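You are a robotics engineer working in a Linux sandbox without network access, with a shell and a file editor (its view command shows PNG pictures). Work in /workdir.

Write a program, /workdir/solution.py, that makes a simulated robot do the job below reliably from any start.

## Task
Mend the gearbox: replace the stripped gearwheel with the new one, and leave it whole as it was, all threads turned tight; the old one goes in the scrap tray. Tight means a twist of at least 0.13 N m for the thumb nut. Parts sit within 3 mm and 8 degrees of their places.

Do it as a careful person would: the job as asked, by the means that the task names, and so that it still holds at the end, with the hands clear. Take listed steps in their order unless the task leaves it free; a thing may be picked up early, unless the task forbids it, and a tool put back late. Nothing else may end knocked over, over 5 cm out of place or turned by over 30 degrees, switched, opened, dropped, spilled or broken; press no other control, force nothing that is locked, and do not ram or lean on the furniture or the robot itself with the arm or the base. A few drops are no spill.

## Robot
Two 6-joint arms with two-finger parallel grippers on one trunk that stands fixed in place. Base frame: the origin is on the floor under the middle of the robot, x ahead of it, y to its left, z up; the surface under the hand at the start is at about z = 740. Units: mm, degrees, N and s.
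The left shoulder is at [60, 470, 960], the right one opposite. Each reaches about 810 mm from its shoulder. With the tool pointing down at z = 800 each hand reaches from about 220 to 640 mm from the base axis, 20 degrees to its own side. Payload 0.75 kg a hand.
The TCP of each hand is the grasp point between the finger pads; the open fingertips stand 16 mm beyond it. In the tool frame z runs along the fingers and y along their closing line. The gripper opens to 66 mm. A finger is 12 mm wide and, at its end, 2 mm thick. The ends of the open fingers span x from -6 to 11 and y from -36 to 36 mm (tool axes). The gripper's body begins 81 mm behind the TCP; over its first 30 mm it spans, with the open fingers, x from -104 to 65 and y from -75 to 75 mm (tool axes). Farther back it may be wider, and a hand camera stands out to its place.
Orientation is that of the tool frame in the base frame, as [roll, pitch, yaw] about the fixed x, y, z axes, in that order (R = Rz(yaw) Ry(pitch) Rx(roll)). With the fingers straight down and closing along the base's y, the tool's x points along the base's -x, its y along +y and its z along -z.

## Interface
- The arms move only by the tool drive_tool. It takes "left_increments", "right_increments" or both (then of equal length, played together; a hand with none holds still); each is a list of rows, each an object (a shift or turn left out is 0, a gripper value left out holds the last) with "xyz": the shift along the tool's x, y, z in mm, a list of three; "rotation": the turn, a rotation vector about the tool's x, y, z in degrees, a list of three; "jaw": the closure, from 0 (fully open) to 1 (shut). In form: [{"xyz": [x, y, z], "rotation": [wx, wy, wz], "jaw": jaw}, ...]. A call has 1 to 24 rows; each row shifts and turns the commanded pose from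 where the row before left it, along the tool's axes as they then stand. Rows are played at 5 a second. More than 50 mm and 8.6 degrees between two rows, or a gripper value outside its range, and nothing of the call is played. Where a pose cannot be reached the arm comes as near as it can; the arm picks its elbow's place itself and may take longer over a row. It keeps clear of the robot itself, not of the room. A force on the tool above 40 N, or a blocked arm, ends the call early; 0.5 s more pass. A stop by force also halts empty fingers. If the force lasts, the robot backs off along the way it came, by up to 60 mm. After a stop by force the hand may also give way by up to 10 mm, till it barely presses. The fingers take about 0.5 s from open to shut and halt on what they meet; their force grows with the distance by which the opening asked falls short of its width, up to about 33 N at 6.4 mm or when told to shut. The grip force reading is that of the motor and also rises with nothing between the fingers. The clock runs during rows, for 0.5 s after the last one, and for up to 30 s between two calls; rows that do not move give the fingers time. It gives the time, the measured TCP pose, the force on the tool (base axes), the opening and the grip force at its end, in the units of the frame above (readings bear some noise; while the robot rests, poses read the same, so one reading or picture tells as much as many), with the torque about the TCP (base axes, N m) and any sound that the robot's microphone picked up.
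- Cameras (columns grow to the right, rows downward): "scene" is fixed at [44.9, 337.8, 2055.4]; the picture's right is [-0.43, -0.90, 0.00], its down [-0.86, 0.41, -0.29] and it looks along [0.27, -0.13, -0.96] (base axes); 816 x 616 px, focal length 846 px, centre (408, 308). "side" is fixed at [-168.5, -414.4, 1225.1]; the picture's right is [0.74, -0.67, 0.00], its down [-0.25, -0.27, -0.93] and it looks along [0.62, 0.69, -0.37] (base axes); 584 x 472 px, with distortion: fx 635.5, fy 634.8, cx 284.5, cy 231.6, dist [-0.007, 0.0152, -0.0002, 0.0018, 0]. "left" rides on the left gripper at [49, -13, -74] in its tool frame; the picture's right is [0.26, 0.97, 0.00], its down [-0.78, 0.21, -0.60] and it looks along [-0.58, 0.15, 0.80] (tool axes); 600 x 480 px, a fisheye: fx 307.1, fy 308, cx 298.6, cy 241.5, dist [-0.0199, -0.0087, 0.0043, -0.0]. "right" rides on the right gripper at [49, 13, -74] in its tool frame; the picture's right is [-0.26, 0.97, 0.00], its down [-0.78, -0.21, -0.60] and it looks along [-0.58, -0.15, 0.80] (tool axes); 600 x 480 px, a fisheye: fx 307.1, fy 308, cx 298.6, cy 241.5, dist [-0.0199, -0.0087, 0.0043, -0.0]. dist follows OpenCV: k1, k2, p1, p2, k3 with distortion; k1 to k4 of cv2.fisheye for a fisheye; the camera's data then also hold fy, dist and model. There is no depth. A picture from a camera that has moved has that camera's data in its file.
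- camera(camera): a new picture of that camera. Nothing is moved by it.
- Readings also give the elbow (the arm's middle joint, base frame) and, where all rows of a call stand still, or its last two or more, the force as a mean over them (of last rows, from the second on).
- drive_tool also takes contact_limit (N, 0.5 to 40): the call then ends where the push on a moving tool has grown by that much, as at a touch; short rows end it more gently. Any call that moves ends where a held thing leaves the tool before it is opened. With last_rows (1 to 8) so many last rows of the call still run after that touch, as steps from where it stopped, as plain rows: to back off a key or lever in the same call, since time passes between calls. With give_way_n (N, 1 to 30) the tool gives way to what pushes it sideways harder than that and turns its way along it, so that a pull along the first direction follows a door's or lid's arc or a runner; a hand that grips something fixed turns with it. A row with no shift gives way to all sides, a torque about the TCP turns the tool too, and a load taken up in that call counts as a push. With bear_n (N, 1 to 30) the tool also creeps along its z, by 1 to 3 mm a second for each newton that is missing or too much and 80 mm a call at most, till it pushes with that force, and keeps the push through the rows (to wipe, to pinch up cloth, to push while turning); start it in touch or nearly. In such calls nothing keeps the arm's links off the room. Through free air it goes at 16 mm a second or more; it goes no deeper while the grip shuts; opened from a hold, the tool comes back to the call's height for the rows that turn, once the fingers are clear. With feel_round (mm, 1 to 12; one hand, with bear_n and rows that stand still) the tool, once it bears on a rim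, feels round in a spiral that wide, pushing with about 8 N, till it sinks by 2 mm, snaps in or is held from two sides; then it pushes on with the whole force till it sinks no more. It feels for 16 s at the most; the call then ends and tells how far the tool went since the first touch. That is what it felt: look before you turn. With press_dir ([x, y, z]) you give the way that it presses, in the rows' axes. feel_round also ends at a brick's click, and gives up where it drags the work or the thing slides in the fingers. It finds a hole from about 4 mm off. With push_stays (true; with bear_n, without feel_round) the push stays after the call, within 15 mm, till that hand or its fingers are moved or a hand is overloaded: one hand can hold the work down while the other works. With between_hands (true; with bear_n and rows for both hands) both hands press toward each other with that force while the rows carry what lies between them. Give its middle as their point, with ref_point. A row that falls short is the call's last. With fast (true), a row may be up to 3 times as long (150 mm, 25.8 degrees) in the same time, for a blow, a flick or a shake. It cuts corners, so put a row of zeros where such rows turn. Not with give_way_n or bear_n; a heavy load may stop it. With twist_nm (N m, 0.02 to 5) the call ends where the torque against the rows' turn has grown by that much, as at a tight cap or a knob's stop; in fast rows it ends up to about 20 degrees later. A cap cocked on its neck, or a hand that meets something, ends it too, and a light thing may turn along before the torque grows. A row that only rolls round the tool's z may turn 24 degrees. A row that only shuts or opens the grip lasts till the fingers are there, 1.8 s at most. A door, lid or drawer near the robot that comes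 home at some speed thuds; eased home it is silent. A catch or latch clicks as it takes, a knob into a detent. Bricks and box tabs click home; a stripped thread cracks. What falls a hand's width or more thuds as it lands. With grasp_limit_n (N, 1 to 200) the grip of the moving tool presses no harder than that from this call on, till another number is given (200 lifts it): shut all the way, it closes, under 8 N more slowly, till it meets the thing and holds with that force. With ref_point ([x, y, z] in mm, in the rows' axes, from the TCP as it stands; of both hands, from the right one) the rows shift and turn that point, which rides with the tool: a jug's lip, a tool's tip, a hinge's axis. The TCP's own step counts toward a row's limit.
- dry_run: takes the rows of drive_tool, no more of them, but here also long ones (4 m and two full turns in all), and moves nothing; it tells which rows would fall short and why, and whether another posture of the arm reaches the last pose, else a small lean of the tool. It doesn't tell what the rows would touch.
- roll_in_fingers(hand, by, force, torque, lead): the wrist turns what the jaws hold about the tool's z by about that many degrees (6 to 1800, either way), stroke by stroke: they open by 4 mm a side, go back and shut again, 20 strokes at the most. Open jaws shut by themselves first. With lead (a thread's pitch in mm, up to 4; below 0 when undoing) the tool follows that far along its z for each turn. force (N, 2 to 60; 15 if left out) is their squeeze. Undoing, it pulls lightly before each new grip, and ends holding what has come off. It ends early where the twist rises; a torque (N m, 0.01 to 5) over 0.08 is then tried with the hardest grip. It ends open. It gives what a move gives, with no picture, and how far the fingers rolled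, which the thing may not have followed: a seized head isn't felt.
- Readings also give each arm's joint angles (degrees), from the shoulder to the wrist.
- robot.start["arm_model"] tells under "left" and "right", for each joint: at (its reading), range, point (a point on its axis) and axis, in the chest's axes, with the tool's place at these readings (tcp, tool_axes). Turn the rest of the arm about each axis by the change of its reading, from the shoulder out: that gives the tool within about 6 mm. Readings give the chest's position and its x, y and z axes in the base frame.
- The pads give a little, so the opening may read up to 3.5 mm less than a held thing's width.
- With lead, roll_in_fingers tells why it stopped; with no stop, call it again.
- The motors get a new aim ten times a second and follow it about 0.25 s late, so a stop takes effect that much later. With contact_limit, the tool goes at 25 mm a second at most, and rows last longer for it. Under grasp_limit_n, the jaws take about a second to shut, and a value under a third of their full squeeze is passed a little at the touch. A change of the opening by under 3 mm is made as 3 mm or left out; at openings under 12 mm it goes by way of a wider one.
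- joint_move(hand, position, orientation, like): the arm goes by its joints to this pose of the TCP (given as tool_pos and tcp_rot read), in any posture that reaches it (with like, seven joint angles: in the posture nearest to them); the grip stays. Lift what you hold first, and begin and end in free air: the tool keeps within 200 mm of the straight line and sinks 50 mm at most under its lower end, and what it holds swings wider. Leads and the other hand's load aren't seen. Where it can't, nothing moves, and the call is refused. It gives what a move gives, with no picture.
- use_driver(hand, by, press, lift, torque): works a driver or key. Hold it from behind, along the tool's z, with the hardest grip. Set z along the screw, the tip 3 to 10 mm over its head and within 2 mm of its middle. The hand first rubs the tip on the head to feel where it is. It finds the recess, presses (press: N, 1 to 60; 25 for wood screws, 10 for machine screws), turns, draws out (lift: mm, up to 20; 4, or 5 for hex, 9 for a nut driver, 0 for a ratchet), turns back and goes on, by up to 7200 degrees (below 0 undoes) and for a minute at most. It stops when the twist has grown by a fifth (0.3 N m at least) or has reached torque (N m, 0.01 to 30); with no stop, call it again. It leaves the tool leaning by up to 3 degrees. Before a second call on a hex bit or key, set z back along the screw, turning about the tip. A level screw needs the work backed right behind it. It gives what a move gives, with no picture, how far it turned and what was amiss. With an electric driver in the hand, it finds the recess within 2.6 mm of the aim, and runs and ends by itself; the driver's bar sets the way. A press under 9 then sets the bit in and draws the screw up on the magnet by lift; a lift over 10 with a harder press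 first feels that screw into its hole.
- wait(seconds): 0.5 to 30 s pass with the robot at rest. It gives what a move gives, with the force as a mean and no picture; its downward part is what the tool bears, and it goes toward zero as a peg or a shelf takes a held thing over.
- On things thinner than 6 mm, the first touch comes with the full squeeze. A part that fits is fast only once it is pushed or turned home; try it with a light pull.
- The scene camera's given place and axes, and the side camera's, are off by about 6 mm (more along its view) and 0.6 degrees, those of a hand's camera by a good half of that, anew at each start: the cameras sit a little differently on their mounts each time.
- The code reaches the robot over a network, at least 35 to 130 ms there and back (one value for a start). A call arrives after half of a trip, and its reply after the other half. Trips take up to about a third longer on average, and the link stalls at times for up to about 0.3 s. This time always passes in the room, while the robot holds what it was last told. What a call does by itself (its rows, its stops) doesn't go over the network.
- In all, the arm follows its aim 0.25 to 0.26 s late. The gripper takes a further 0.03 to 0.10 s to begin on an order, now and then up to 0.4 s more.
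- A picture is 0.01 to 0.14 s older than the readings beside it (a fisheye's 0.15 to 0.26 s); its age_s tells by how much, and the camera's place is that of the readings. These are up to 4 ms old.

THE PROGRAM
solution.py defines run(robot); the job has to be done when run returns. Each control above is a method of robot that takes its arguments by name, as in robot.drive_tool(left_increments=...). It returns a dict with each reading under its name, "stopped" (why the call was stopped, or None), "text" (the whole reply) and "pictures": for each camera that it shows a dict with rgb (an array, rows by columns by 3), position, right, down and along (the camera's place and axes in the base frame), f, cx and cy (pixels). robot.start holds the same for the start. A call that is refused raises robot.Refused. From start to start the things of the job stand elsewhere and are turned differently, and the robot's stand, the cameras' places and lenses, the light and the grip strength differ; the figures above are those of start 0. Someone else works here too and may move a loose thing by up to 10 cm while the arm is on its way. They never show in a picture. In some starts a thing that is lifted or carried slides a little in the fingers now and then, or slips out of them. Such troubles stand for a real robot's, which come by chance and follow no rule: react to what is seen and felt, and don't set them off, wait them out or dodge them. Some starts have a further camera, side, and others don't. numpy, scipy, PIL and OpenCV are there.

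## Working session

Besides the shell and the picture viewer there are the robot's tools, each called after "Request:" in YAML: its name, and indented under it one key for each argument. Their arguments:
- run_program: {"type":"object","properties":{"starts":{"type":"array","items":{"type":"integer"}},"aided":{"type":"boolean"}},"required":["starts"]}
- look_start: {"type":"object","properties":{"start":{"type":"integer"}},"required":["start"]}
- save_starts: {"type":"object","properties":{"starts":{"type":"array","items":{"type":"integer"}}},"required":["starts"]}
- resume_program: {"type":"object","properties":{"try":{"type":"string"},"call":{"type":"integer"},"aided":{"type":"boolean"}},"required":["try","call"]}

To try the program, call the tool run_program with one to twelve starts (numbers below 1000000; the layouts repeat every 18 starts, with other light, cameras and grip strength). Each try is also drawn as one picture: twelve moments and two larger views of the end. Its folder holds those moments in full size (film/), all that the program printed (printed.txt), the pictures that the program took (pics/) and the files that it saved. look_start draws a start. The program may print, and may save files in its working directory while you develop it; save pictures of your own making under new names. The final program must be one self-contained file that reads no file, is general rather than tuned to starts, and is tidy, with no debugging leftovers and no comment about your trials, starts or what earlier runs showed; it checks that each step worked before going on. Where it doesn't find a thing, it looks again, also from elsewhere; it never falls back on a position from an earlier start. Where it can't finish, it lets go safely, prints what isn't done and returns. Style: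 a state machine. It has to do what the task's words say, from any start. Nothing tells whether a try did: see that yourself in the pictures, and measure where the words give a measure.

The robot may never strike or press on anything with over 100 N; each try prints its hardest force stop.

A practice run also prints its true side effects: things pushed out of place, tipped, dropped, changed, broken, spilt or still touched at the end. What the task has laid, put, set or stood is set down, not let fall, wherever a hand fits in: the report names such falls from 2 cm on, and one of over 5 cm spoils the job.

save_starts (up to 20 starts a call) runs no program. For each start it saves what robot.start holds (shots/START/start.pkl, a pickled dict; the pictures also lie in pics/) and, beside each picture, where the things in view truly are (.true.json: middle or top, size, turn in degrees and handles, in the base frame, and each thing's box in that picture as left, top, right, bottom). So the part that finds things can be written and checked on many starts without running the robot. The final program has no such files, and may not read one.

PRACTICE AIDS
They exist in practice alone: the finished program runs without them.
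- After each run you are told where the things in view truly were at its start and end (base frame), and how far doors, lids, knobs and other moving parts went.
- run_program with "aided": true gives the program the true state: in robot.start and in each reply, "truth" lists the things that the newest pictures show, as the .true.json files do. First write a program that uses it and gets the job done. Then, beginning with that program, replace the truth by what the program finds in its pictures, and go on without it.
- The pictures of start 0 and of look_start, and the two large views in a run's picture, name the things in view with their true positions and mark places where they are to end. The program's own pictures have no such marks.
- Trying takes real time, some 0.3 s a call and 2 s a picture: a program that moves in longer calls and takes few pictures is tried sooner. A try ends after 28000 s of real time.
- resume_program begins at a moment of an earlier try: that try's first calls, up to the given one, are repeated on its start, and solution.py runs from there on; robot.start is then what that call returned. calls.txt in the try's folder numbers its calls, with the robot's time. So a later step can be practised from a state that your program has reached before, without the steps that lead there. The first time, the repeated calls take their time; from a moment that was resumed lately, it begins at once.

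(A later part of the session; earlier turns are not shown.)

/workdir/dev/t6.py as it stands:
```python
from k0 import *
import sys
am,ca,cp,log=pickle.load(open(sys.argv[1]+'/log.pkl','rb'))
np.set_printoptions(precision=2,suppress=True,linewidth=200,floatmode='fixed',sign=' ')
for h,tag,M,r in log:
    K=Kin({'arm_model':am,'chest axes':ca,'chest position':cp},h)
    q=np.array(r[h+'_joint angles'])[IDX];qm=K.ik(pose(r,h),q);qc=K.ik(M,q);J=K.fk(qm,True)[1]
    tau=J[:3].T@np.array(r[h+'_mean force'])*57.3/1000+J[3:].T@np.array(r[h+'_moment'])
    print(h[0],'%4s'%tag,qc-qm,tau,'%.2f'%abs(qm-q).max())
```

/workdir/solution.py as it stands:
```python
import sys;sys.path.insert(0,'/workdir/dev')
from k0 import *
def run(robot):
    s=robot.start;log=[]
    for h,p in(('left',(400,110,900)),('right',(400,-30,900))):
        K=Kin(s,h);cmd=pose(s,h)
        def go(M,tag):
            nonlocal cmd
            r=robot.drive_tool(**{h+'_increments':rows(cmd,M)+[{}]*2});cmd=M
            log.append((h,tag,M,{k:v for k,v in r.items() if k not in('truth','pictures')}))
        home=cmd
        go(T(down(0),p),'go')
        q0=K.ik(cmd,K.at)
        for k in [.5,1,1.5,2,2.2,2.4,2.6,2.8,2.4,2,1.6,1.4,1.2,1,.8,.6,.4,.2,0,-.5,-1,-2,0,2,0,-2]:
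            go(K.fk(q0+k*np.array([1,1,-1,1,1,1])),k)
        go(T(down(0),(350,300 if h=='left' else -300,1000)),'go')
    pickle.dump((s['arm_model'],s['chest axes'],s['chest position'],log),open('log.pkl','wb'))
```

```bash
cd /workdir/dev && python3 t6.py ../runs/004_start3
```

```text
l   go [ 0.14  0.19 -0.05 -0.01 -0.71  0.24] [-0.02  0.80  2.74  0.06  2.00 -0.01] 0.11
l  0.5 [-0.07  0.56 -0.54  0.48  0.06  0.03] [-0.03  0.58  2.56 -0.04  1.76 -0.04] 0.08
l    1 [-0.02  0.42 -0.44  0.52  0.19  0.21] [ 0.18  0.66  2.67 -0.02  1.68 -0.04] 0.12
l  1.5 [-0.06  0.49 -0.51  0.47  0.23  0.03] [ 0.14  0.82  2.88 -0.08  1.79 -0.08] 0.09
l    2 [ 0.19  0.36 -0.41  0.19  0.25  0.38] [ 0.05  0.83  2.88 -0.14  1.78  0.01] 0.06
l  2.2 [ 0.09  0.37 -0.26  0.34 -0.12 -0.11] [ 0.10  0.92  2.86 -0.09  1.74 -0.03] 0.11
l  2.4 [-0.00  0.53 -0.60  0.53  0.27 -0.19] [ 0.05  0.61  2.51 -0.12  1.69 -0.04] 0.09
l  2.6 [ 0.13  0.43 -0.56  0.20  0.37  0.07] [-0.02  0.84  2.77 -0.13  1.72 -0.02] 0.09
l  2.8 [ 0.00  0.26 -0.23  0.37  0.13  0.05] [-0.08  1.01  3.00 -0.19  1.82 -0.05] 0.07
l  2.4 [-0.18 -0.12  0.11  0.14  0.04 -0.27] [ 0.01 -0.72 -1.12  0.14 -0.42  0.05] 0.05
l    2 [-0.04 -0.55  0.33 -0.10 -0.18 -0.27] [-0.07 -0.86 -2.17  0.10 -1.21  0.04] 0.07
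l  1.6 [-0.07 -0.96  0.29 -0.17 -0.18  0.03] [-0.03 -0.11 -1.94  0.10 -1.43  0.02] 0.06
l  1.4 [-0.14 -1.07  0.40 -0.07 -0.25 -0.12] [-0.02  0.27 -1.31  0.10 -1.18  0.02] 0.06
l  1.2 [-0.16 -1.26  0.40  0.19 -0.16 -0.16] [ 0.02  0.13 -2.51 -0.03 -1.98  0.00] 0.06
l    1 [-0.16 -1.40  0.58 -0.00 -0.40 -0.17] [ 0.07  0.02 -2.61  0.01 -2.03 -0.01] 0.08
l  0.8 [-0.12 -1.13  0.25 -0.17 -0.12 -0.13] [ 0.03 -0.07 -3.06  0.09 -2.30  0.02] 0.05
l  0.6 [-0.16 -1.13  0.19  0.16 -0.07 -0.12] [-0.00 -0.22 -3.09 -0.00 -2.26  0.01] 0.06
l  0.4 [-0.06 -1.33  0.41 -0.03 -0.29 -0.13] [ 0.13  0.32 -2.20  0.01 -1.91 -0.01] 0.08
l  0.2 [-0.10 -1.18  0.20 -0.22 -0.01 -0.27] [-0.01 -0.21 -3.20  0.07 -2.35  0.03] 0.05
l    0 [-0.28 -1.19  0.15  0.11  0.04 -0.21] [ 0.22 -0.02 -3.03  0.18 -2.27  0.02] 0.09
l -0.5 [-0.22 -1.44  0.49 -0.00 -0.34 -0.36] [ 0.00 -0.10 -2.89  0.07 -2.17  0.02] 0.05
l   -1 [-0.28 -1.11  0.08  0.19  0.01 -0.54] [ 0.06 -0.14 -3.05  0.07 -2.18  0.01] 0.08
l   -2 [-0.13 -1.07  0.08 -0.08 -0.00 -0.23] [-0.00 -0.09 -3.02  0.05 -2.17  0.03] 0.09
l    0 [-0.19  0.57 -0.53  0.37  0.17 -0.10] [ 0.01  0.78  2.65 -0.08  1.59 -0.04] 0.08
l    2 [-0.18  0.49 -0.59  0.40  0.37 -0.24] [ 0.24  0.73  2.64 -0.04  1.69 -0.03] 0.03
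l    0 [ 0.08 -1.17  0.22 -0.11 -0.25 -0.18] [-0.24 -0.31 -3.02  0.02 -2.14  0.05] 0.08
l   -2 [-0.07 -1.13  0.15  0.00 -0.08 -0.30] [ 0.10  0.00 -2.94  0.08 -2.16  0.00] 0.03
l   go [-0.19 -0.55  0.28  0.16  0.53 -0.13] [-0.01 -0.26 -2.30 -0.07 -1.58 -0.00] 0.07
r   go [ 0.02 -0.20  0.65 -0.28 -0.42 -0.06] [ 0.03  1.70  3.25  0.03  2.31  0.04] 0.02
r  0.5 [ 0.05 -0.21  0.64  0.14 -0.46  0.18] [-0.26  1.34  2.89 -0.17  2.18  0.01] 0.09
r    1 [ 0.18  0.08  0.38 -0.02 -0.10  0.36] [-0.13 -0.30  0.65 -0.11  0.88 -0.03] 0.09
r  1.5 [ 0.21  0.08  0.26  0.01 -0.19  0.41] [ 0.10  0.93  2.55 -0.04  2.10 -0.02] 0.08
r    2 [ 0.09 -0.10  0.47 -0.03 -0.34  0.42] [ 0.18  1.31  3.24 -0.06  2.60 -0.01] 0.18
r  2.2 [ 0.23 -0.17  0.60 -0.01 -0.30  0.07] [-0.13  0.56  1.56 -0.17  1.43 -0.03] 0.11
r  2.4 [ 0.18 -0.04  0.49  0.02 -0.23  0.13] [-0.11 -0.96 -0.82 -0.13 -0.27 -0.00] 0.06
r  2.6 [ 0.07 -0.15  0.62  0.05 -0.52  0.03] [-0.10  1.21  2.83 -0.15  2.28 -0.00] 0.21
r  2.8 [ 0.09 -0.11  0.52  0.13 -0.43  0.06] [-0.12  0.75  2.29 -0.15  1.98 -0.01] 0.12
r  2.4 [-0.07 -0.49  0.84 -0.29 -0.57 -0.10] [-0.05 -0.48 -0.22  0.11  0.15  0.04] 0.19
r    2 [-0.13 -0.98  1.31 -0.23 -0.89 -0.18] [ 0.06 -1.18 -1.88  0.12 -1.22  0.03] 0.03
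r  1.6 [-0.04 -1.28  0.91 -0.28 -0.38 -0.08] [ 0.02 -1.04 -2.98  0.14 -2.47  0.01] 0.22
r  1.4 [ 0.00 -1.55  1.19 -0.41 -0.68 -0.05] [ 0.14 -0.47 -2.15  0.15 -2.03 -0.00] 0.05
r  1.2 [-0.07 -1.79  1.52 -0.33 -1.01 -0.24] [ 0.21 -0.01 -1.61  0.24 -1.71  0.03] 0.10
r    1 [-0.10 -1.67  0.65 -0.37 -0.35 -0.26] [ 0.13 -1.18 -4.00  0.15 -3.45  0.02] 0.11
r  0.8 [-0.04 -1.82  0.96 -0.33 -0.68 -0.23] [-0.05 -0.11 -2.62  0.06 -2.65  0.01] 0.06
r  0.6 [-0.11 -1.92  0.99 -0.37 -0.69 -0.31] [ 0.03  0.47 -1.55  0.14 -1.82  0.02] 0.12
r  0.4 [-0.05 -1.69  0.72 -0.54 -0.21 -0.15] [ 0.00 -0.03 -2.42  0.12 -2.40  0.01] 0.04
r  0.2 [ 0.01 -1.78  0.77 -0.73 -0.39  0.00] [ 0.19 -0.20 -2.60  0.16 -2.59  0.01] 0.06
r    0 [-0.18 -1.65  0.73 -0.31 -0.32 -0.24] [-0.06 -0.86 -3.62  0.03 -3.19  0.05] 0.05
r -0.5 [-0.09 -1.88  1.06 -0.26 -0.64 -0.31] [ 0.02 -0.79 -3.57  0.10 -3.19  0.02] 0.06
r   -1 [-0.12 -2.07  1.46 -0.22 -1.05 -0.49] [ 0.23 -0.69 -3.44  0.14 -3.09  0.03] 0.08
r   -2 [-0.04 -1.82  1.00 -0.36 -0.47  0.08] [ 0.17 -1.00 -3.80  0.10 -3.22  0.02] 0.07
r    0 [-0.09 -0.31  0.94 -0.06 -0.55  0.11] [ 0.17  1.44  3.21 -0.03  2.44 -0.03] 0.07
r    2 [-0.11 -0.55  1.28  0.07 -0.84 -0.09] [ 0.23  1.60  3.35 -0.05  2.57 -0.02] 0.08
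r    0 [ 0.14 -2.09  1.34 -0.36 -0.92 -0.12] [ 0.10 -1.01 -3.77  0.14 -3.28  0.03] 0.19
r   -2 [ 0.27 -1.86  1.15 -0.58 -0.64  0.02] [ 0.42 -0.64 -3.28  0.19 -2.87  0.03] 0.09
r   go [-0.03 -0.54 -0.00 -0.41  0.66  0.06] [ 0.09 -0.08 -2.16 -0.02 -1.61 -0.01] 0.07
```

```bash
cd /workdir/dev
cat > p1_geom.py <<'EOF'
import cv2
import numpy as np
from scipy.spatial.transform import Rotation

# ------------------------------------------------------------------ geometry


def frame(R=None, p=(0, 0, 0)):
    M = np.eye(4)
    if R is not None:
        M[:3, :3] = R
    M[:3, 3] = p
    return M


def turn(v):
    """Rotation matrix of a rotation vector in degrees."""
    return cv2.Rodrigues(np.radians(np.asarray(v, float)))[0]


def turn_of(R):
    return Rotation.from_matrix(R).as_rotvec(degrees=True)


def rot_z(angle):
    return turn((0, 0, angle))


def shift(x=0.0, y=0.0, z=0.0):
    return frame(p=(x, y, z))


def twist(x):
    return frame(turn(x[3:]), x[:3])


def inv(M):
    return frame(M[:3, :3].T, -M[:3, :3].T @ M[:3, 3])


def apply(M, P):
    return np.asarray(P, float) @ M[:3, :3].T + M[:3, 3]


def gap(A, B):
    """Shift and turn, in base axes, that lead from pose A to pose B."""
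    return np.r_[B[:3, 3] - A[:3, 3], turn_of(B[:3, :3] @ A[:3, :3].T)]


def moved(M, d):
    return frame(turn(d[3:]) @ M[:3, :3], M[:3, 3] + d[:3])


def raised(M, height):
    return shift(z=height) @ M


def norm(v):
    return float(np.linalg.norm(v))


def unit(v):
    return np.asarray(v, float) / max(norm(v), 1e-9)


def wrap(angle, period=360.0):
    return (angle + period / 2) % period - period / 2


def heading(v):
    return float(np.degrees(np.arctan2(v[1], v[0])))


def tilt_of(M):
    return float(np.degrees(np.arccos(min(1.0, abs(M[2, 2])))))


def pointing_down(yaw):
    """Fingers straight down; at yaw 0 they close along y and the camera is on the robot's side."""
    return rot_z(yaw) @ np.diag([-1.0, 1.0, -1.0])

EOF
cat > p2_vision.py <<'EOF'
from p1_geom import *
# ------------------------------------------------------------------ pictures


class Picture:
    """One camera image with its lens model; `pose` is the camera in the frame of the caller."""

    def __init__(self, data):
        self.rgb = np.ascontiguousarray(data["rgb"])
        self.height, self.width = self.rgb.shape[:2]
        self.focal = np.array([data["f"], data.get("fy", data["f"])], float)
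        self.centre = np.array([data["cx"], data["cy"]], float)
        self.fisheye = data.get("model") == "fisheye"
        self.dist = np.asarray(data["dist"], float) if "dist" in data else np.zeros(5)
        u, _, v = np.linalg.svd(np.stack([data["right"], data["down"], data["along"]], 1))
        self.pose = frame(u @ v, data["position"])
        self.soft = cv2.GaussianBlur(np.sqrt(self.rgb.astype(np.float32) / 255), (0, 0), 0.7)
        self.blocked = np.zeros((self.height, self.width), bool)
        if self.fisheye:
            rows, cols = np.mgrid[:self.height, :self.width]
            self.blocked = np.hypot(cols - self.centre[0], rows - self.centre[1]) > 0.97 * self.focal[0]
        self._edge_maps = None

    def pixels(self, X):
        """Pixels of points given in the camera's frame."""
        k = self.dist
        if self.fisheye:
            r = np.hypot(X[..., 0], X[..., 1]) + 1e-9
            t = np.arctan2(r, X[..., 2])
            t2 = np.minimum(t * t, 2.5)
            xy = X[..., :2] * (t * (1 + t2 * (k[0] + t2 * (k[1] + t2 * (k[2] + t2 * k[3])))) / r)[..., None]
        else:
            z = np.maximum(X[..., 2], 1.0)
            x, y = X[..., 0] / z, X[..., 1] / z
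            r2 = np.minimum(x * x + y * y, 1.0)
            s = 1 + r2 * (k[0] + r2 * (k[1] + r2 * k[4]))
            xy = np.stack([x * s + 2 * k[2] * x * y + k[3] * (r2 + 2 * x * x),
                           y * s + k[2] * (r2 + 2 * y * y) + 2 * k[3] * x * y], -1)
        return xy * self.focal + self.centre

    def project(self, P):
        return self.pixels(apply(inv(self.pose), P))

    def inside(self, u, margin=3):
        return (u[..., 0] > margin) & (u[..., 0] < self.width - 1 - margin) \
            & (u[..., 1] > margin) & (u[..., 1] < self.height - 1 - margin)

    def shows(self, u):
        ok = self.inside(u)
        ok[ok] = ~self.blocked[u[ok][:, 1].astype(int), u[ok][:, 0].astype(int)]
        return ok

    def edge_maps(self):
        """Softened edge strength for eight directions of the edge's normal."""
        if self._edge_maps is None:
            gx, gy = cv2.Sobel(self.soft, cv2.CV_32F, 1, 0) / 8, cv2.Sobel(self.soft, cv2.CV_32F, 0, 1) / 8
            maps = []
            for a in np.arange(8) * np.pi / 8:
                g = np.linalg.norm(gx * float(np.cos(a)) + gy * float(np.sin(a)), axis=2)
                g = cv2.GaussianBlur(cv2.dilate(np.minimum(g / 0.06, 1), np.ones((3, 3))), (0, 0), 1.2)
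                g[self.blocked] = 0.25
                maps.append(g)
            self._edge_maps = np.array(maps)
        return self._edge_maps


def nearest_edges(image, u, normal, reach):
    """Distance along each normal to the likeliest edge, and that edge's strength."""
    steps = np.arange(-reach - 1, reach + 1.01, 0.5)
    along = normal[:, ::-1] * (1, -1)
    profile = 0
    for side in (-1.2, 0.0, 1.2):
        q = (u[:, None] + steps[None, :, None] * normal[:, None] + side * along[:, None]).astype(np.float32)
        profile = profile + cv2.remap(image, q[..., 0], q[..., 1], cv2.INTER_LINEAR,
                                      borderMode=cv2.BORDER_REPLICATE) / 3
    profile = profile.reshape(len(u), len(steps), -1)
    g = np.linalg.norm(profile[:, 2:] - profile[:, :-2], axis=2)
    steps = steps[1:-1]
    peak = (g[:, 1:-1] >= g[:, 2:]) & (g[:, 1:-1] > g[:, :-2])
    merit = np.where(peak, np.sqrt(g[:, 1:-1]) * np.exp(-0.5 * (steps[1:-1] / (0.7 * reach)) ** 2), 0)
    k, i = merit.argmax(1) + 1, np.arange(len(u))
    a, b, c = g[i, k - 1], g[i, k], g[i, k + 1]
    found = merit.max(1) > 0
    distance = steps[k] + 0.25 * (a - c) / np.minimum(a - 2 * b + c, -1e-9)
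    return np.where(found, distance, 0), np.where(found, b, 0)


# ------------------------------------------------------------------ solids and their outlines


class Solid:
    """An upright box (half = two half sides) or cylinder (half = radius).

    top, foot and side weigh its edges in a fit; with all of them 0 it only hides things.
    """

    def __init__(self, x, y, z0, z1, half, top=1.0, foot=0.0, side=0.0):
        self.at = np.array([x, y, 0.0])
        self.z0, self.z1, self.half = z0, z1, half
        self.round = np.isscalar(half)
        self.side = side
        self.rims = [self._rim(z, w) for z, w in ((z1, top), (z0, foot)) if w]

    @staticmethod
    def _line(a, b, weight, count):
        t = (np.arange(count) + 0.5) / count
        return np.c_[a + t[:, None] * (b - a), np.tile(unit(b - a), (count, 1)), np.full(count, weight)]

    def _rim(self, z, weight):
        middle = self.at + (0, 0, z)
        if self.round:
            count = int(np.clip(3 * self.half, 12, 48))
            a = np.arange(count) * 2 * np.pi / count
            return np.c_[middle + self.half * np.c_[np.cos(a), np.sin(a), 0 * a],
                         -np.sin(a), np.cos(a), 0 * a, np.full(count, weight)]
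        corners = [middle + (i * self.half[0], j * self.half[1], 0) for i, j in ((1, 1), (-1, 1), (-1, -1), (1, -1))]
        return np.vstack([self._line(a, b, weight, int(np.clip(norm(b - a) / 3, 6, 48)))
                          for a, b in zip(corners, corners[1:] + corners[:1])])

    def outline(self, eye):
        """Rows of point, tangent and weight."""
        parts = list(self.rims)
        if self.side and self.round:
            e = (eye - self.at)[:2]
            for sign in (1, -1):
                a = np.arctan2(e[1], e[0]) + sign * np.arccos(min(1.0, self.half / max(norm(e), 1e-6)))
                o = self.at + self.half * np.array([np.cos(a), np.sin(a), 0])
                parts.append(self._line(o + (0, 0, self.z0), o + (0, 0, self.z1), self.side,
                                        max(2, int((self.z1 - self.z0) / 2.5))))
        return parts

    def hides(self, eye, P, skin=0.4):
        if self.z1 - self.z0 <= 2 * skin:
            return np.zeros(len(P), bool)
        D = P - eye
        D = np.where(np.abs(D) < 1e-9, 1e-9, D)
        e = eye - self.at
        a, b = (self.z0 + skin - e[2]) / D[:, 2], (self.z1 - skin - e[2]) / D[:, 2]
        enter, leave = np.minimum(a, b), np.maximum(a, b)
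        if self.round:
            aa, bb = (D[:, :2] ** 2).sum(1), D[:, :2] @ e[:2]
            root = bb * bb - aa * (e[:2] @ e[:2] - (self.half - skin) ** 2)
            span = np.sqrt(np.maximum(root, 0))
            enter = np.maximum(enter, (-bb - span) / aa)
            leave = np.where(root > 0, np.minimum(leave, (-bb + span) / aa), -1)
        else:
            for i in (0, 1):
                a, b = (skin - self.half[i] - e[i]) / D[:, i], (self.half[i] - skin - e[i]) / D[:, i]
                enter, leave = np.maximum(enter, np.minimum(a, b)), np.minimum(leave, np.maximum(a, b))
        return (enter < leave) & (enter < 1) & (leave > 0)


def seen_outline(picture, solids, pose, others=()):
    """The outline points of a body that neither it nor the other (solids, pose) bodies hide."""
    eye = (inv(pose) @ picture.pose)[:3, 3]
    rows = np.vstack([part for solid in solids for part in solid.outline(eye)])
    keep = np.ones(len(rows), bool)
    for body, place, skin in [(solids, pose, 0.4)] + [(s, p, -1.0) for s, p in others]:
        there = inv(place) @ pose
        P, e = apply(there, rows[:, :3]), apply(there, eye)
        for solid in body:
            keep &= ~solid.hides(e, P, skin)
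    return rows[keep]


def outline_pixels(picture, rows, pose):
    M = inv(picture.pose) @ pose
    u = picture.pixels(apply(M, rows[:, :3]))
    t = picture.pixels(apply(M, rows[:, :3] + 0.2 * rows[:, 3:6])) - u
    t /= np.linalg.norm(t, axis=1)[:, None] + 1e-12
    return u, t[:, ::-1] * (1, -1)


def edge_jacobian(picture, rows, pose, u, normal):
    M = inv(picture.pose) @ pose
    return np.stack([((picture.pixels(apply(M @ twist(e * 0.01), rows[:, :3])) - u) * normal).sum(1) / 0.01
                     for e in np.eye(6)], 1)


def refine(picture, solids, pose, prior, spread, others=(), reaches=(7, 5, 3.5, 2.5, 2, 2)):
    """Pulls a body's outline onto the picture's edges. Gives its pose and the share that matches.

    `spread` (mm and degrees, in the body's axes) tells how far it may plausibly lie from `prior`.
    """
    hold = np.diag(1 / np.asarray(spread, float) ** 2)
    score = 0.0
    for reach in reaches:
        rows = seen_outline(picture, solids, pose, others)
        u, normal = outline_pixels(picture, rows, pose)
        ok = picture.shows(u)
        if ok.sum() < 12:
            return pose, 0.0
        rows, u, normal = rows[ok], u[ok], normal[ok]
        distance, strength = nearest_edges(picture.soft, u, normal, reach)
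        trust = rows[:, 6] * np.clip(strength / 0.04, 0, 1)
        J = edge_jacobian(picture, rows, pose, u, normal)
        back = inv(pose) @ prior
        back = np.r_[back[:3, 3], turn_of(back[:3, :3])]
        x = np.zeros(6)
        for _ in range(6):
            w = trust / (1 + ((distance - J @ x) / (0.25 * reach)) ** 2)
            x = np.linalg.solve(J.T @ (w[:, None] * J) + hold, J.T @ (w * distance) + hold @ back)
        pose = pose @ twist(x)
        score = (trust * np.exp(-0.5 * ((distance - J @ x) / 0.8) ** 2)).sum() / (rows[:, 6].sum() + 3)
    return pose, float(score)


def slide(picture, solids, pose, radius, others=()):
    """Shifts a body across the view, by up to `radius` pixels, to where its outline meets most edges."""
    rows = seen_outline(picture, solids, pose, others)
    u, normal = outline_pixels(picture, rows, pose)
    ok = picture.inside(u)
    if ok.sum() < 12:
        return 0.0, pose
    rows, u, normal = rows[ok], u[ok], normal[ok]
    maps = np.pad(picture.edge_maps(), ((0, 0), (radius, radius), (radius, radius)), constant_values=0.25)
    bins = np.round(np.arctan2(normal[:, 1], normal[:, 0]) / np.pi * 8).astype(int) % 8
    votes = np.zeros((2 * radius + 1, 2 * radius + 1), np.float32)
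    for (x, y), k, w in zip(np.round(u).astype(int), bins, rows[:, 6]):
        votes += w * maps[k, y:y + 2 * radius + 1, x:x + 2 * radius + 1]
    row, col = np.unravel_index(votes.argmax(), votes.shape)
    X = apply(inv(picture.pose) @ pose, rows[:, :3])
    J = np.stack([(picture.pixels(X @ turn(e * 0.01).T) - u).ravel() / 0.01 for e in np.eye(3)], 1)
    swing = np.linalg.lstsq(J, np.tile((col - radius, row - radius), len(u)), rcond=None)[0]
    return votes.max() / rows[:, 6].sum(), picture.pose @ frame(turn(swing)) @ inv(picture.pose) @ pose


def locate(picture, solids, guess, spread, others=(), radius=0, yaws=(0,), heights=(0,), tries=3):
    """Best fit near a guess; with a radius, a coarse search comes first."""
    starts = []
    if radius:
        starts = [slide(picture, solids, guess @ frame(rot_z(yaw), (0, 0, dz)), radius, others)
                  for yaw in yaws for dz in heights]
        starts = [pose for _, pose in sorted(starts, key=lambda s: -s[0])[:tries]]
    fits = [refine(picture, solids, start, guess, spread, others) for start in [guess] + starts]
    return max(fits, key=lambda fit: fit[1])


# ------------------------------------------------------------------ fingers

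# Silhouette edges of a finger in tool axes, y counted outward from its gripping face:
# the tip, the edge away from the camera and the outer ridge.
FINGER_EDGES = np.array([[(6.3, 0.3, 16.4), (-1.2, 0.3, 16.0)],
                         [(-2.8, 0.5, 13.9), (-20.8, 5.3, -35.9)],
                         [(8.0, 2.6, 14.0), (16.0, 19.3, -24.7)]])
FINGER_SHAPE = np.array([(-30, 8, -62), (-2.1, 0.2, 16), (7.6, 1.2, 16.4), (16, 19, -24), (24, 25, -30),
                         (24, 60, -45), (0, 90, -75), (-30, 40, -70)], float)


def on_finger(points, side, opening):
    return np.asarray(points, float) * (1, side, 1) + (0, side * opening / 2, 0)


def finger_outline(opening):
    return np.vstack([Solid._line(*on_finger(edge, side, opening), 1.0, count)
                      for side in (-1, 1) for edge, count in zip(FINGER_EDGES, (10, 22, 20))])


def mask_fingers(picture, mount, opening):
    mask = np.zeros((picture.height, picture.width), np.uint8)
    for side in (-1, 1):
        corners = on_finger(FINGER_SHAPE, side, opening)
        border = np.vstack([np.linspace(a, b, 8) for a, b in zip(corners, np.roll(corners, -1, 0))])
        cv2.fillPoly(mask, [np.round(picture.pixels(apply(inv(mount), border))).astype(np.int32)], 1)
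    picture.blocked = picture.blocked | (cv2.dilate(mask, np.ones((7, 7))) > 0)


def fit_mount(views, mount):
    """The hand camera's true place on its gripper, from (picture, opening) views of the fingers."""
    shades = [np.minimum(picture.soft.max(2), 0.6) for picture, _ in views]
    outlines = [finger_outline(opening) for _, opening in views]
    grid = np.stack(np.meshgrid(*[np.arange(-10, 10.1, 1.0)] * 3), -1).reshape(-1, 1, 3)
    votes = 0
    for (picture, _), shade, rows in zip(views, shades, outlines):
        strength = np.hypot(cv2.Sobel(shade, cv2.CV_32F, 1, 0), cv2.Sobel(shade, cv2.CV_32F, 0, 1))
        strength = cv2.GaussianBlur(np.minimum(strength, 0.4), (0, 0), 1.5)
        u = picture.pixels(apply(inv(mount), rows[::2, :3] - grid)).astype(np.float32)
        votes = votes + cv2.remap(strength, u[..., 0], u[..., 1], cv2.INTER_LINEAR).sum(1)
    x = np.r_[grid[votes.argmax(), 0], 0, 0, 0]
    hold = np.diag(1 / np.array([3, 3, 3, 0.25, 0.25, 0.25]) ** 2)
    for reach in (4, 3, 2, 2):
        Js, ds, ws = [], [], []
        for (picture, _), shade, rows in zip(views, shades, outlines):
            picture.pose = moved(mount, x)
            u, normal = outline_pixels(picture, rows, np.eye(4))
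            distance, strength = nearest_edges(shade, u, normal, reach)
            Js.append(np.stack([((picture.pixels(apply(inv(moved(mount, x + e * 0.01)), rows[:, :3])) - u)
                                 * normal).sum(1) / 0.01 for e in np.eye(6)], 1))
            ds.append(distance)
            ws.append(np.clip(strength / 0.05, 0, 1))
        J, distance, trust = np.vstack(Js), np.concatenate(ds), np.concatenate(ws)
        step = np.zeros(6)
        for _ in range(5):
            w = trust / (1 + ((distance - J @ step) / (0.25 * reach)) ** 2)
            step = np.linalg.solve(J.T @ (w[:, None] * J) + hold, J.T @ (w * distance) - hold @ x)
        x = x + step
    return moved(mount, x), float(np.mean(trust * (np.abs(distance - J @ step) < 1)))

EOF
cat > t7.py <<'EOF'
from p2_vision import *
import pickle,glob,time
def pose(r,h): return frame(Rotation.from_euler('xyz',r[h+'_tcp_rot'],degrees=True).as_matrix(),r[h+'_tool_pos'])
def nominal(h):
    s=1 if h=='left' else -1
    al=unit([-0.5765,0.153*s,0.8025]);r=np.array([0.2565*s,0.9665,0]);r=unit(r-al*(r@al))
    return frame(np.stack([r,np.cross(al,r),al],1),(48.3,-12.85*s,-74.05))
np.set_printoptions(precision=2,suppress=True)
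ims=[]
for d in sorted(glob.glob('../runs/003_*')):
    log=pickle.load(open(d+'/log.pkl','rb'))
    for h in('left','right'):
        v=[(Picture(c),r[h+'_gripper_width']) for hh,r,c in log if hh==h]
        t=time.time();a=fit_mount([v[0],v[5]],nominal(h));t=time.time()-t;b=fit_mount([v[0]],nominal(h))
        print(gap(nominal(h),a[0]),'%.2f'%a[1],gap(a[0],b[0]),'%.2f %.2f'%(b[1],t))
        if len(ims)<4:
          for p,w in(v[0],v[5]):
            mask_fingers(p,a[0],w);im=(255*(p.rgb/255.)**.6).astype(np.uint8);im[p.blocked,1]+=50;ims.append(im[::2,::2])
cv2.imwrite('/tmp/a.png',np.hstack(ims)[...,::-1])
A=[]
for i in range(18):
    s=pickle.load(open(f'../shots/{i}/start.pkl','rb'))
    for h in('left','right'):
        b=fit_mount([(Picture(s['pictures'][h]),s[h+'_gripper_width'])],nominal(h));A.append(np.r_[gap(nominal(h),b[0]),b[1]])
A=np.array(A);print(A.mean(0),A.std(0),abs(A).max(0),A[:,6].min())
EOF
python3 t7.py
```

```text
[ 3.07  2.73 -3.16 -0.02 -0.09  0.18] 0.98 [ 0.   -0.25  0.04 -0.08 -0.   -0.08] 0.98 0.22
[-0.06 -0.68  2.4   0.05 -0.07 -0.07] 1.00 [ 0.02  0.01 -0.09  0.   -0.01  0.  ] 1.00 0.17
[-0.14  0.47 -0.76 -0.34 -0.02  0.17] 0.98 [ 0.04  0.21 -0.16  0.1   0.    0.05] 1.00 0.17
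[ 1.53  1.08  0.45  0.2   0.09 -0.14] 0.98 [ 0.01 -0.24  0.14 -0.1  -0.01 -0.06] 0.95 0.18
[ 2.03 -2.7   4.18  0.2  -0.18  0.08] 0.95 [-0.1  -0.16 -0.01 -0.02  0.05 -0.07] 0.92 0.21
[-0.48 -0.35 -2.43  0.04  0.05  0.13] 0.90 [ 0.05  0.12 -0.05 -0.   -0.08  0.08] 0.93 0.17
[-1.48 -1.82 -0.47 -0.17  0.12  0.27] 0.95 [ 0.04 -0.    0.14 -0.01 -0.07  0.01] 0.96 0.18
[-1.95  0.32  2.01 -0.23  0.11  0.12] 0.93 [ 0.14  0.09  0.13  0.07 -0.1  -0.01] 0.88 0.16
[-0.37  0.32  0.06 -0.04 -0.06  0.05  0.98] [2.71 2.43 3.12 0.14 0.09 0.14 0.02] [7.08 6.42 7.   0.31 0.25 0.29 1.  ] 0.9139633178710938
```

View /tmp/a.png

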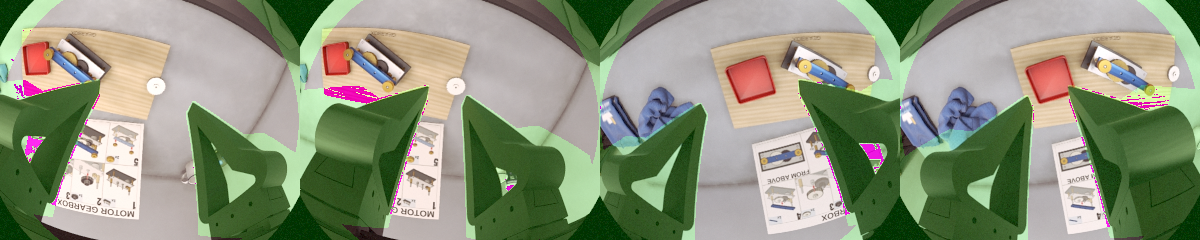

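```bash
cd /workdir/dev && python3 - <<'EOF'
s=open('p2_vision.py').read()
s=s.replace("(16, 19, -24), (24, 25, -30),\n                         (24, 60, -45), (0, 90, -75), (-30, 40, -70)]","(16, 19, -24), (21, 26, -36),\n                         (18, 46, -50), (0, 70, -75), (-30, 40, -70)]").replace("0.97 * self.focal[0]","1.03 * self.focal[0]")
open('p2_vision.py','w').write(s)
EOF
cat > p3_arm.py <<'EOF'
from p2_vision import *
# ------------------------------------------------------------------ arms

JOINTS = [0, 1, 3, 4, 5, 6]
FRICTION_BAND = np.array([0.12, 0.75, 0.28, 0.18, 0.18, 0.15])
FULL_OPENING = 66.0


def jaw_for(opening):
    return float(np.clip(1 - opening / FULL_OPENING, 0, 1))


def rows_between(A, B, step=30.0, angle=8.0):
    swing, way = turn_of(A[:3, :3].T @ B[:3, :3]), B[:3, 3] - A[:3, 3]
    count = int(max(1, np.ceil(norm(way) / step), np.ceil(norm(swing) / angle)))
    return [{"xyz": ((A[:3, :3] @ turn(swing * i / count)).T @ way / count).tolist(),
             "rotation": (swing / count).tolist()} for i in range(count)]


class Arm:
    def __init__(self, robot, side, start):
        self.robot, self.side = robot, side
        model = start["arm_model"][side]
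        chest = np.array(start["chest position"], float)
        self.zero = np.array(model["at"], float)[JOINTS]
        self.points = np.array(model["point"], float)[JOINTS] + chest
        self.axes = np.array([unit(a) for a in np.array(model["axis"], float)[JOINTS]])
        self.tool = frame(Rotation.from_matrix(np.array(model["tool_axes"]).T).as_matrix(), chest + model["tcp"])
        self.shoulder = self.points[1]
        self.take(start)
        self.aim = self.read.copy()
        self.slack = np.zeros(6)
        self.error = np.zeros(6)

    def take(self, reply):
        key = self.side + "_"
        self.reply = reply
        self.read = frame(Rotation.from_euler("xyz", reply[key + "tcp_rot"], degrees=True).as_matrix(),
                          reply[key + "tool_pos"])
        self.joints = np.array(reply[key + "joint angles"], float)[JOINTS]
        self.opening = float(reply[key + "gripper_width"])
        self.force = np.array(reply.get(key + "mean force", reply[key + "force"]), float)
        return reply

    def forward(self, q):
        M, axes, points = np.eye(4), [], []
        for axis, point, angle in zip(self.axes, self.points, q - self.zero):
            axes.append(M[:3, :3] @ axis)
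            points.append(apply(M, point))
            R = turn(axis * angle)
            M = M @ frame(R, point - R @ point)
        M = M @ self.tool
        axes = np.array(axes)
        return M, np.vstack([np.radians(np.cross(axes, M[:3, 3] - np.array(points))).T, axes.T])

    def solve(self, goal, q):
        q = np.array(q, float)
        for _ in range(40):
            M, J = self.forward(q)
            d = gap(M, goal)
            if np.abs(d).max() < 0.01:
                break
            step = np.linalg.solve(J.T @ J + 0.003 * np.eye(6), J.T @ d)
            q += step * min(1.0, 15 / np.abs(step).max())
        return q

    @property
    def pose(self):
        return moved(self.read, self.error)

    def drive(self, rows, **options):
        return self.take(self.robot.drive_tool(**{self.side + "_increments": rows}, **options))

    def move(self, goal, step=30.0, opening=None, **options):
        now = self.solve(self.read, self.joints)
        change = self.solve(moved(goal, -self.error), now) - now
        slack = np.where(np.abs(change) > 0.04, np.sign(change) * FRICTION_BAND, self.slack)
        push = change + slack - self.slack
        offset = gap(self.forward(now + self.slack)[0], self.forward(now + self.slack + push)[0])
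        aim = moved(self.aim, offset)
        rows = rows_between(self.aim, aim, step)
        if opening is not None:
            rows[0]["jaw"] = jaw_for(opening)
        while rows:
            self.drive(rows[:23] + [{}], **options)
            rows = rows[23:]
        self.aim, self.slack = aim, slack

    def picture(self):
        picture = Picture(self.robot.camera(camera=self.side)["pictures"][self.side])
        picture.pose = self.pose @ self.mount
        mask_fingers(picture, self.mount, self.opening)
        return picture

EOF
cat > x0.py <<'EOF'
from p3_arm import *
import pickle
np.set_printoptions(precision=2,suppress=True,linewidth=200)
def nominal(h):
    s=1 if h=='left' else -1
    al=unit([-0.5765,0.153*s,0.8025]);r=np.array([0.2565*s,0.9665,0]);r=unit(r-al*(r@al))
    return frame(np.stack([r,np.cross(al,r),al],1),(48.3,-12.85*s,-74.05))
BED=[Solid(0,0,0,8,(78,36)),Solid(0,0,46,49,(72,30)),Solid(-17,0,50,60,22,top=0)]
BAR=[Solid(0,0,77,87,(73,10.9),foot=.5),Solid(17,0,87,87,2.6,.5),Solid(-17,0,87,87,2.6,.5)]
GEAR=[Solid(17,0,60,70,25,top=0)]
def NUT(x): return [Solid(x,0,87,101,13,1,.3,.5)]
def truth(r):
    T={}
    for t in r.get('truth',[]): T.setdefault(t['name'],[]).append(t)
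    return T
def show(r,names):
    T=truth(r);return [(n,t['centre'],t['yaw'],t['tilt']) for n in names for t in T.get(n,[])]
def setup(robot):
    s=robot.start;A={}
    for h in('left','right'):
        a=A[h]=Arm(robot,h,s);a.mount=fit_mount([(Picture(robot.camera(camera=h)['pictures'][h]),a.opening)],nominal(h))[0]
    b=truth(robot.camera(camera='scene'))['gearbox bed'][0]
    return A,frame(rot_z(b['yaw']),b['centre'][:2]+[749])
def fix(a,G,S,radius=0,others=()):
    p=a.picture()
    M,sc=locate(p,S,G,(8,8,8,4,4,4),others,radius,(-4,0,4) if radius>20 else (0,),(-8,0,8) if radius>20 else (0,))
    true=G@inv(M)@a.pose;old=a.error;a.error=gap(a.read,true)
    print('  fix %.2f err'%sc,a.error,'chg',a.error-old,'in box',(inv(G)@true)[:3,3])
    p.pose=true@a.mount
    return p
def servo(a,goal,n=3,tol=.6):
    for i in range(n):
        a.move(goal);d=gap(goal,a.pose);print('  move off',d,a.force,a.reply['stopped'] or '')
        if norm(d[:2])<tol and abs(d[2])<1.2:break
def txt(r): return ' | '.join(l for l in r['text'].split('\n') if not l.startswith(('left_','right_','chest')))
def draw(p,S,M,others=(),im=None,col=(0,255,0)):
    im=p.rgb.copy() if im is None else im
    rows=seen_outline(p,S,M,others);u=outline_pixels(p,rows,M)[0]
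    for x in u[p.shows(u)]: cv2.circle(im,tuple(np.round(x*8).astype(int)),5,col,-1,cv2.LINE_AA,3)
    return im
EOF
cat > ../solution.py <<'EOF'
import sys;sys.path.insert(0,'/workdir/dev')
from x0 import *
def run(robot):
    A,G=setup(robot);a=A['left'];S=BED+BAR+GEAR+NUT(62)+NUT(-62)
    yaw=heading(G[:3,0])+90
    def at(x,z,y=0,yw=yaw): return frame(pointing_down(yw),apply(G,(x,y,z)))
    a.move(at(-30,190));fix(a,G,S,46)
    servo(a,at(-62,140),1);fix(a,G,S,15)
    servo(a,at(-62,122));fix(a,G,S)
    servo(a,at(-62,105.5));fix(a,G,S)
    servo(a,at(-62,105.5));fix(a,G,S)
    for k in range(4):
        r=a.take(robot.roll_in_fingers(hand='left',by=-720,force=20,lead=-1.0))
        print(txt(r),a.opening,a.joints,(inv(G)@a.pose)[:3,3],a.force)
        q=robot.camera(camera='left');print(show(q,['thumb nut','gearbox bed']))
        if a.opening<30: break
    robot.camera(camera='side')
EOF
```

```text
(no output)
```

Request:
run_program:
  starts: [0]
  aided: true

```text
start 0: the program ran to its end; ended at 39 s after 19 calls; force stops 0; side effects: gb bridge is still touched; gb nut1 is still touched; picture: runs/005_start0/film.png
truly, at the start (base frame, mm): gearbox bed middle [357.0, 122.0, 799.0], turned -65.0 degrees; idler gear middle [350.0, 137.0, 809.0], turned -65.0 degrees; gearwheel middle [414.0, 327.0, 757.0], turned 135.0 degrees; bearing bar middle [357.0, 122.0, 831.0], turned -65.0 degrees; thumb nut middle [330.0, 178.0, 843.0], turned -65.0 degrees; thumb nut middle [383.0, 66.0, 843.0], turned -65.0 degrees; stripped gearwheel middle [364.0, 106.0, 817.0], turned -65.0 degrees; scrap top [445.0, -42.0, 753.0], turned 149.0 degrees; scrap tray middle [445.0, -42.0, 760.0], turned 149.0 degrees; gearbox work board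 middle [388.0, 107.0, 744.0], turned -81.0 degrees; blue club t-shirt middle [514.0, -415.0, 775.0], its own corners (two of the hem, then the upper outer ends) [[539.0, -474.0, 741.0], [491.0, -424.0, 741.0], [525.0, -309.0, 741.0], [553.0, -390.0, 741.0]], the middle of its top edge [536.0, -399.0, 817.0], 17% lying open
truly, at the end (base frame, mm): gearbox bed middle [357.0, 122.0, 799.0], turned -65.0 degrees; idler gear middle [350.0, 138.0, 809.0], turned -65.0 degrees; gearwheel middle [414.0, 327.0, 757.0], turned 135.0 degrees; bearing bar middle [357.0, 122.0, 831.0], turned -64.0 degrees; thumb nut middle [331.0, 179.0, 843.0], turned 1.0 degrees; thumb nut middle [383.0, 66.0, 843.0], turned -64.0 degrees; stripped gearwheel middle [364.0, 107.0, 817.0], turned -65.0 degrees; scrap top [445.0, -42.0, 753.0], turned 149.0 degrees; gearbox work board middle [388.0, 107.0, 744.0], turned -81.0 degrees; scrap tray middle [445.0, -42.0, 760.0], turned 149.0 degrees; gearbox leaflet middle [704.0, 207.0, 873.0], turned -97.0 degrees; blue club t-shirt middle [514.0, -415.0, 775.0], its own corners (two of the hem, then the upper outer ends) [[539.0, -474.0, 741.0], [491.0, -424.0, 741.0], [525.0, -309.0, 741.0], [553.0, -390.0, 741.0]], the middle of its top edge [536.0, -399.0, 817.0], 17% lying open
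  fix 0.75 err [ 4.21  7.56  1.12  4.08  0.87 -0.72] chg [ 4.21  7.56  1.12  4.08  0.87 -0.72] in box [-39.47   6.83 183.72]
  move off [ 2.51 -1.73  6.22 -0.52 -0.66  0.18] [ 5.  -5.8 -1.7] 
  fix 0.72 err [ 3.1   7.51 -0.31  3.73  0.67 -0.95] chg [-1.11 -0.05 -1.43 -0.35 -0.19 -0.23] in box [-59.79   0.52 144.79]
  move off [ 1.    1.12 -2.01  0.09  0.17 -0.11] [ 1.6 -1.2  2.8] 
  move off [-0.4   1.22 -0.41  0.19  0.19  0.19] [ 3.2 -3.  -4.5] 
  move off [ 0.8  -1.38  1.09 -0.28 -0.45 -0.04] [ 2.1 -1.2 -4. ] 
  fix 0.74 err [ 2.92  7.56 -0.33  3.98  0.85 -0.84] chg [-0.18  0.05 -0.02  0.25  0.18  0.11] in box [-60.53   0.   123.07]
  move off [ 0.62 -1.33 -0.63  0.21  0.18 -0.1 ] [ 0. -1.  3.] 
  move off [ 0.02 -0.03  0.67 -0.25 -0.03 -0.2 ] [ 5.8 -5.7 -2.9] 
  fix 0.73 err [ 2.98  6.31  1.1   4.5   0.96 -0.82] chg [ 0.06 -1.25  1.44  0.52  0.11  0.02] in box [-60.81  -0.46 107.6 ]
  move off [-0.42  0.12  0.1  -0.17 -0.16  0.12] [ 5.8 -6.3 -2.4] 
  fix 0.72 err [ 2.73  6.19  0.67  4.49  0.89 -0.88] chg [-0.25 -0.12 -0.43 -0.01 -0.08 -0.06] in box [-62.28  -0.6  105.17]
clock: 39.2 | fingers rolled: -67.0 | strokes: 4 | stopped: the arm has no room for the strokes 25.2 [ 46.8  16.6 109.9   3.8  48.9 173.6] [-62.17  -1.32 105.17] [-1.2  0.2  0.2]
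[('thumb nut', [331.0, 179.0, 843.0], 1.0, 0), ('thumb nut', [383.0, 66.0, 843.0], -64.0, 0), ('gearbox bed', [357.0, 122.0, 799.0], -65.0, 0)]
```

View /workdir/runs/005_start0/film.png

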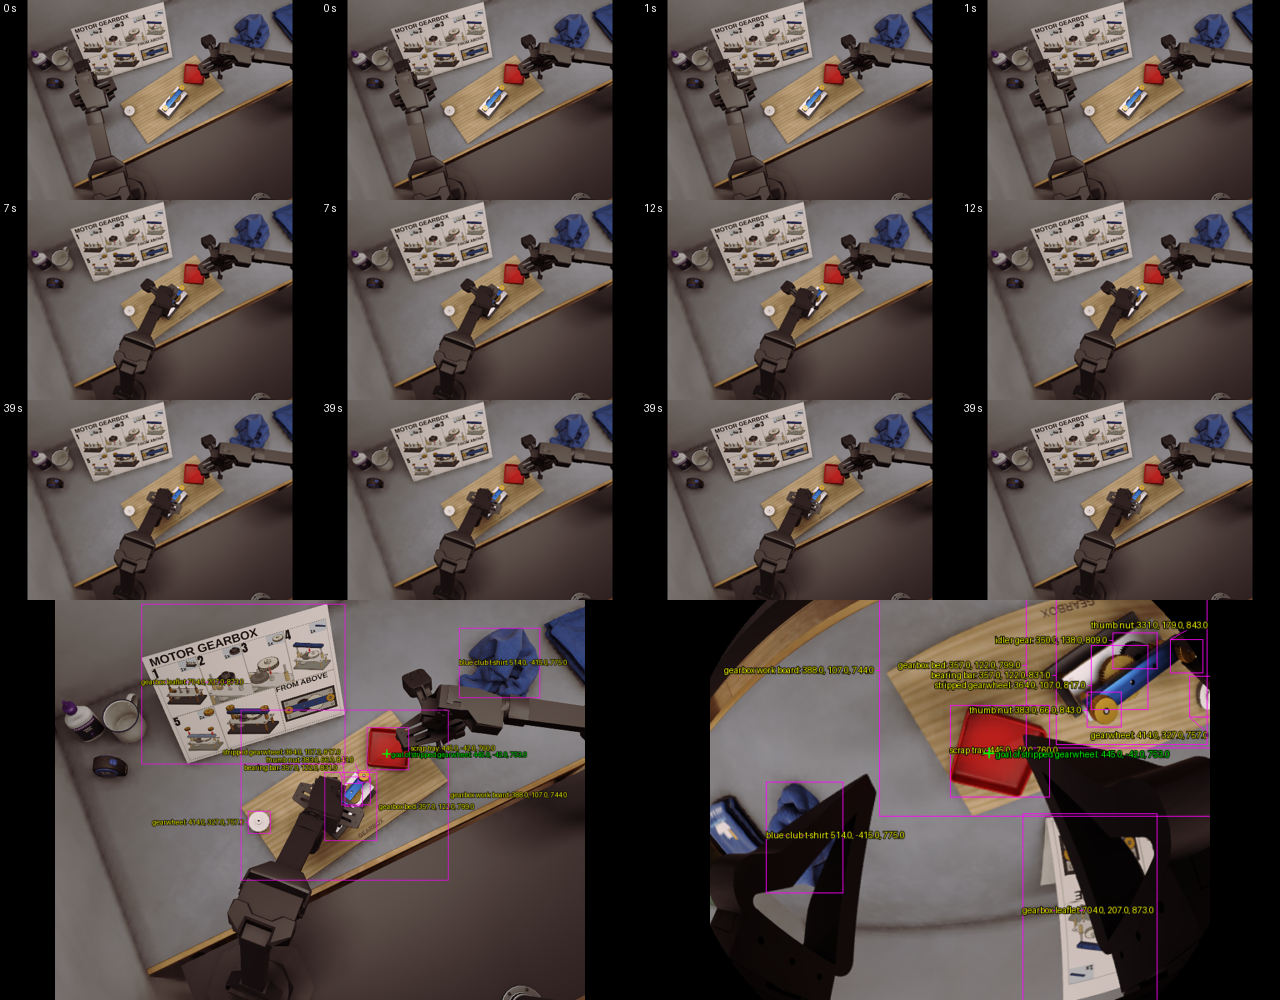

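```bash
cd /workdir/runs/005_start0; cat calls.txt; ls film pics
```

```text
1 0.1 s camera
2 0.3 s camera
3 0.5 s camera
4 3.5 s drive_tool
5 3.6 s camera
6 5.2 s drive_tool
7 5.2 s camera
8 6.6 s drive_tool
9 7.6 s drive_tool
10 8.6 s drive_tool
11 8.6 s camera
12 9.9 s drive_tool
13 10.8 s drive_tool
14 10.9 s camera
15 11.9 s drive_tool
16 12.0 s camera
17 39.2 s roll_in_fingers
18 39.2 s camera
19 39.3 s camera
film:
00_0s.png
01_0s.png
02_1s.png
03_1s.png
04_7s.png
05_7s.png
06_12s.png
07_12s.png
08_39s.png
09_39s.png
10_39s.png
11_39s.png

pics:
000_left.json
000_left.png
000_right.json
000_right.png
000_scene.json
000_scene.png
000_side.json
000_side.png
001_left.json
001_left.png
002_right.json
002_right.png
003_scene.json
003_scene.png
005_left.json
005_left.png
007_left.json
007_left.png
012_left.json
012_left.png
015_left.json
015_left.png
018_left.json
018_left.png
021_left.json
021_left.png
022_side.json
022_side.png
```

```bash
cd /workdir/dev && cat >> x0.py <<'EOF'
def save(name,A,**kw):
    rb=A['left'].robot
    for a in A.values(): a.robot=None
    pickle.dump((A,kw),open('/workdir/dev/ck_%s.pkl'%name,'wb'))
    for a in A.values(): a.robot=rb
def load(name,robot):
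    A,kw=pickle.load(open('/workdir/dev/ck_%s.pkl'%name,'rb'))
    for a in A.values(): a.robot=robot
    return A,kw
def spin(a,deg,rise=0,per=20,tail=2,**o):
    n=int(np.ceil(abs(deg)/per));r=a.drive([{'rotation':[0,0,deg/n],'xyz':[0,0,-rise/n]}]*n+[{}]*tail,**o)
    a.aim=a.aim@frame(rot_z(deg),(0,0,-rise));return r
def grip(a,w,**o): return a.drive([{'jaw':jaw_for(w)},{}],**o)
EOF
cat > ../solution.py <<'EOF'
import sys;sys.path.insert(0,'/workdir/dev')
from x0 import *
def run(robot):
    A,G=setup(robot);a=A['left'];S=BED+BAR+GEAR+NUT(62)+NUT(-62)
    yaw=heading(G[:3,0])+90-160
    def at(x,z,y=0,yw=yaw): return frame(pointing_down(yw),apply(G,(x,y,z)))
    a.move(at(-30,190,yw=yaw+90));fix(a,G,S,46)
    servo(a,at(-62,140),1);fix(a,G,S,25)
    servo(a,at(-62,122));fix(a,G,S)
    servo(a,at(-62,107));fix(a,G,S)
    servo(a,at(-62,107));fix(a,G,S)
    save('n0',A,G=G);print('CK',a.reply['clock'])
    def rep(tag):
        r=a.reply;print(tag,txt(r)[:200],'w',a.opening,r['left_grip_force'],'j6',a.joints[5],(inv(G)@a.pose)[:3,3],a.force,r['left_moment'])
    def tr(): print('    ',show(robot.camera(camera='left'),['thumb nut','gearbox bed']))
    grip(a,0);rep('shut');tr()
    for k in range(4):
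        spin(a,-5);rep('5');
    tr()
    spin(a,-220,0.6);rep('220');tr()
    for k in range(5):
        grip(a,34);spin(a,240);rep('back');grip(a,0,grasp_limit_n=15);rep('shut');spin(a,-240,.7);rep('240');tr()
    robot.camera(camera='side')
EOF
```

```text
(no output)
```

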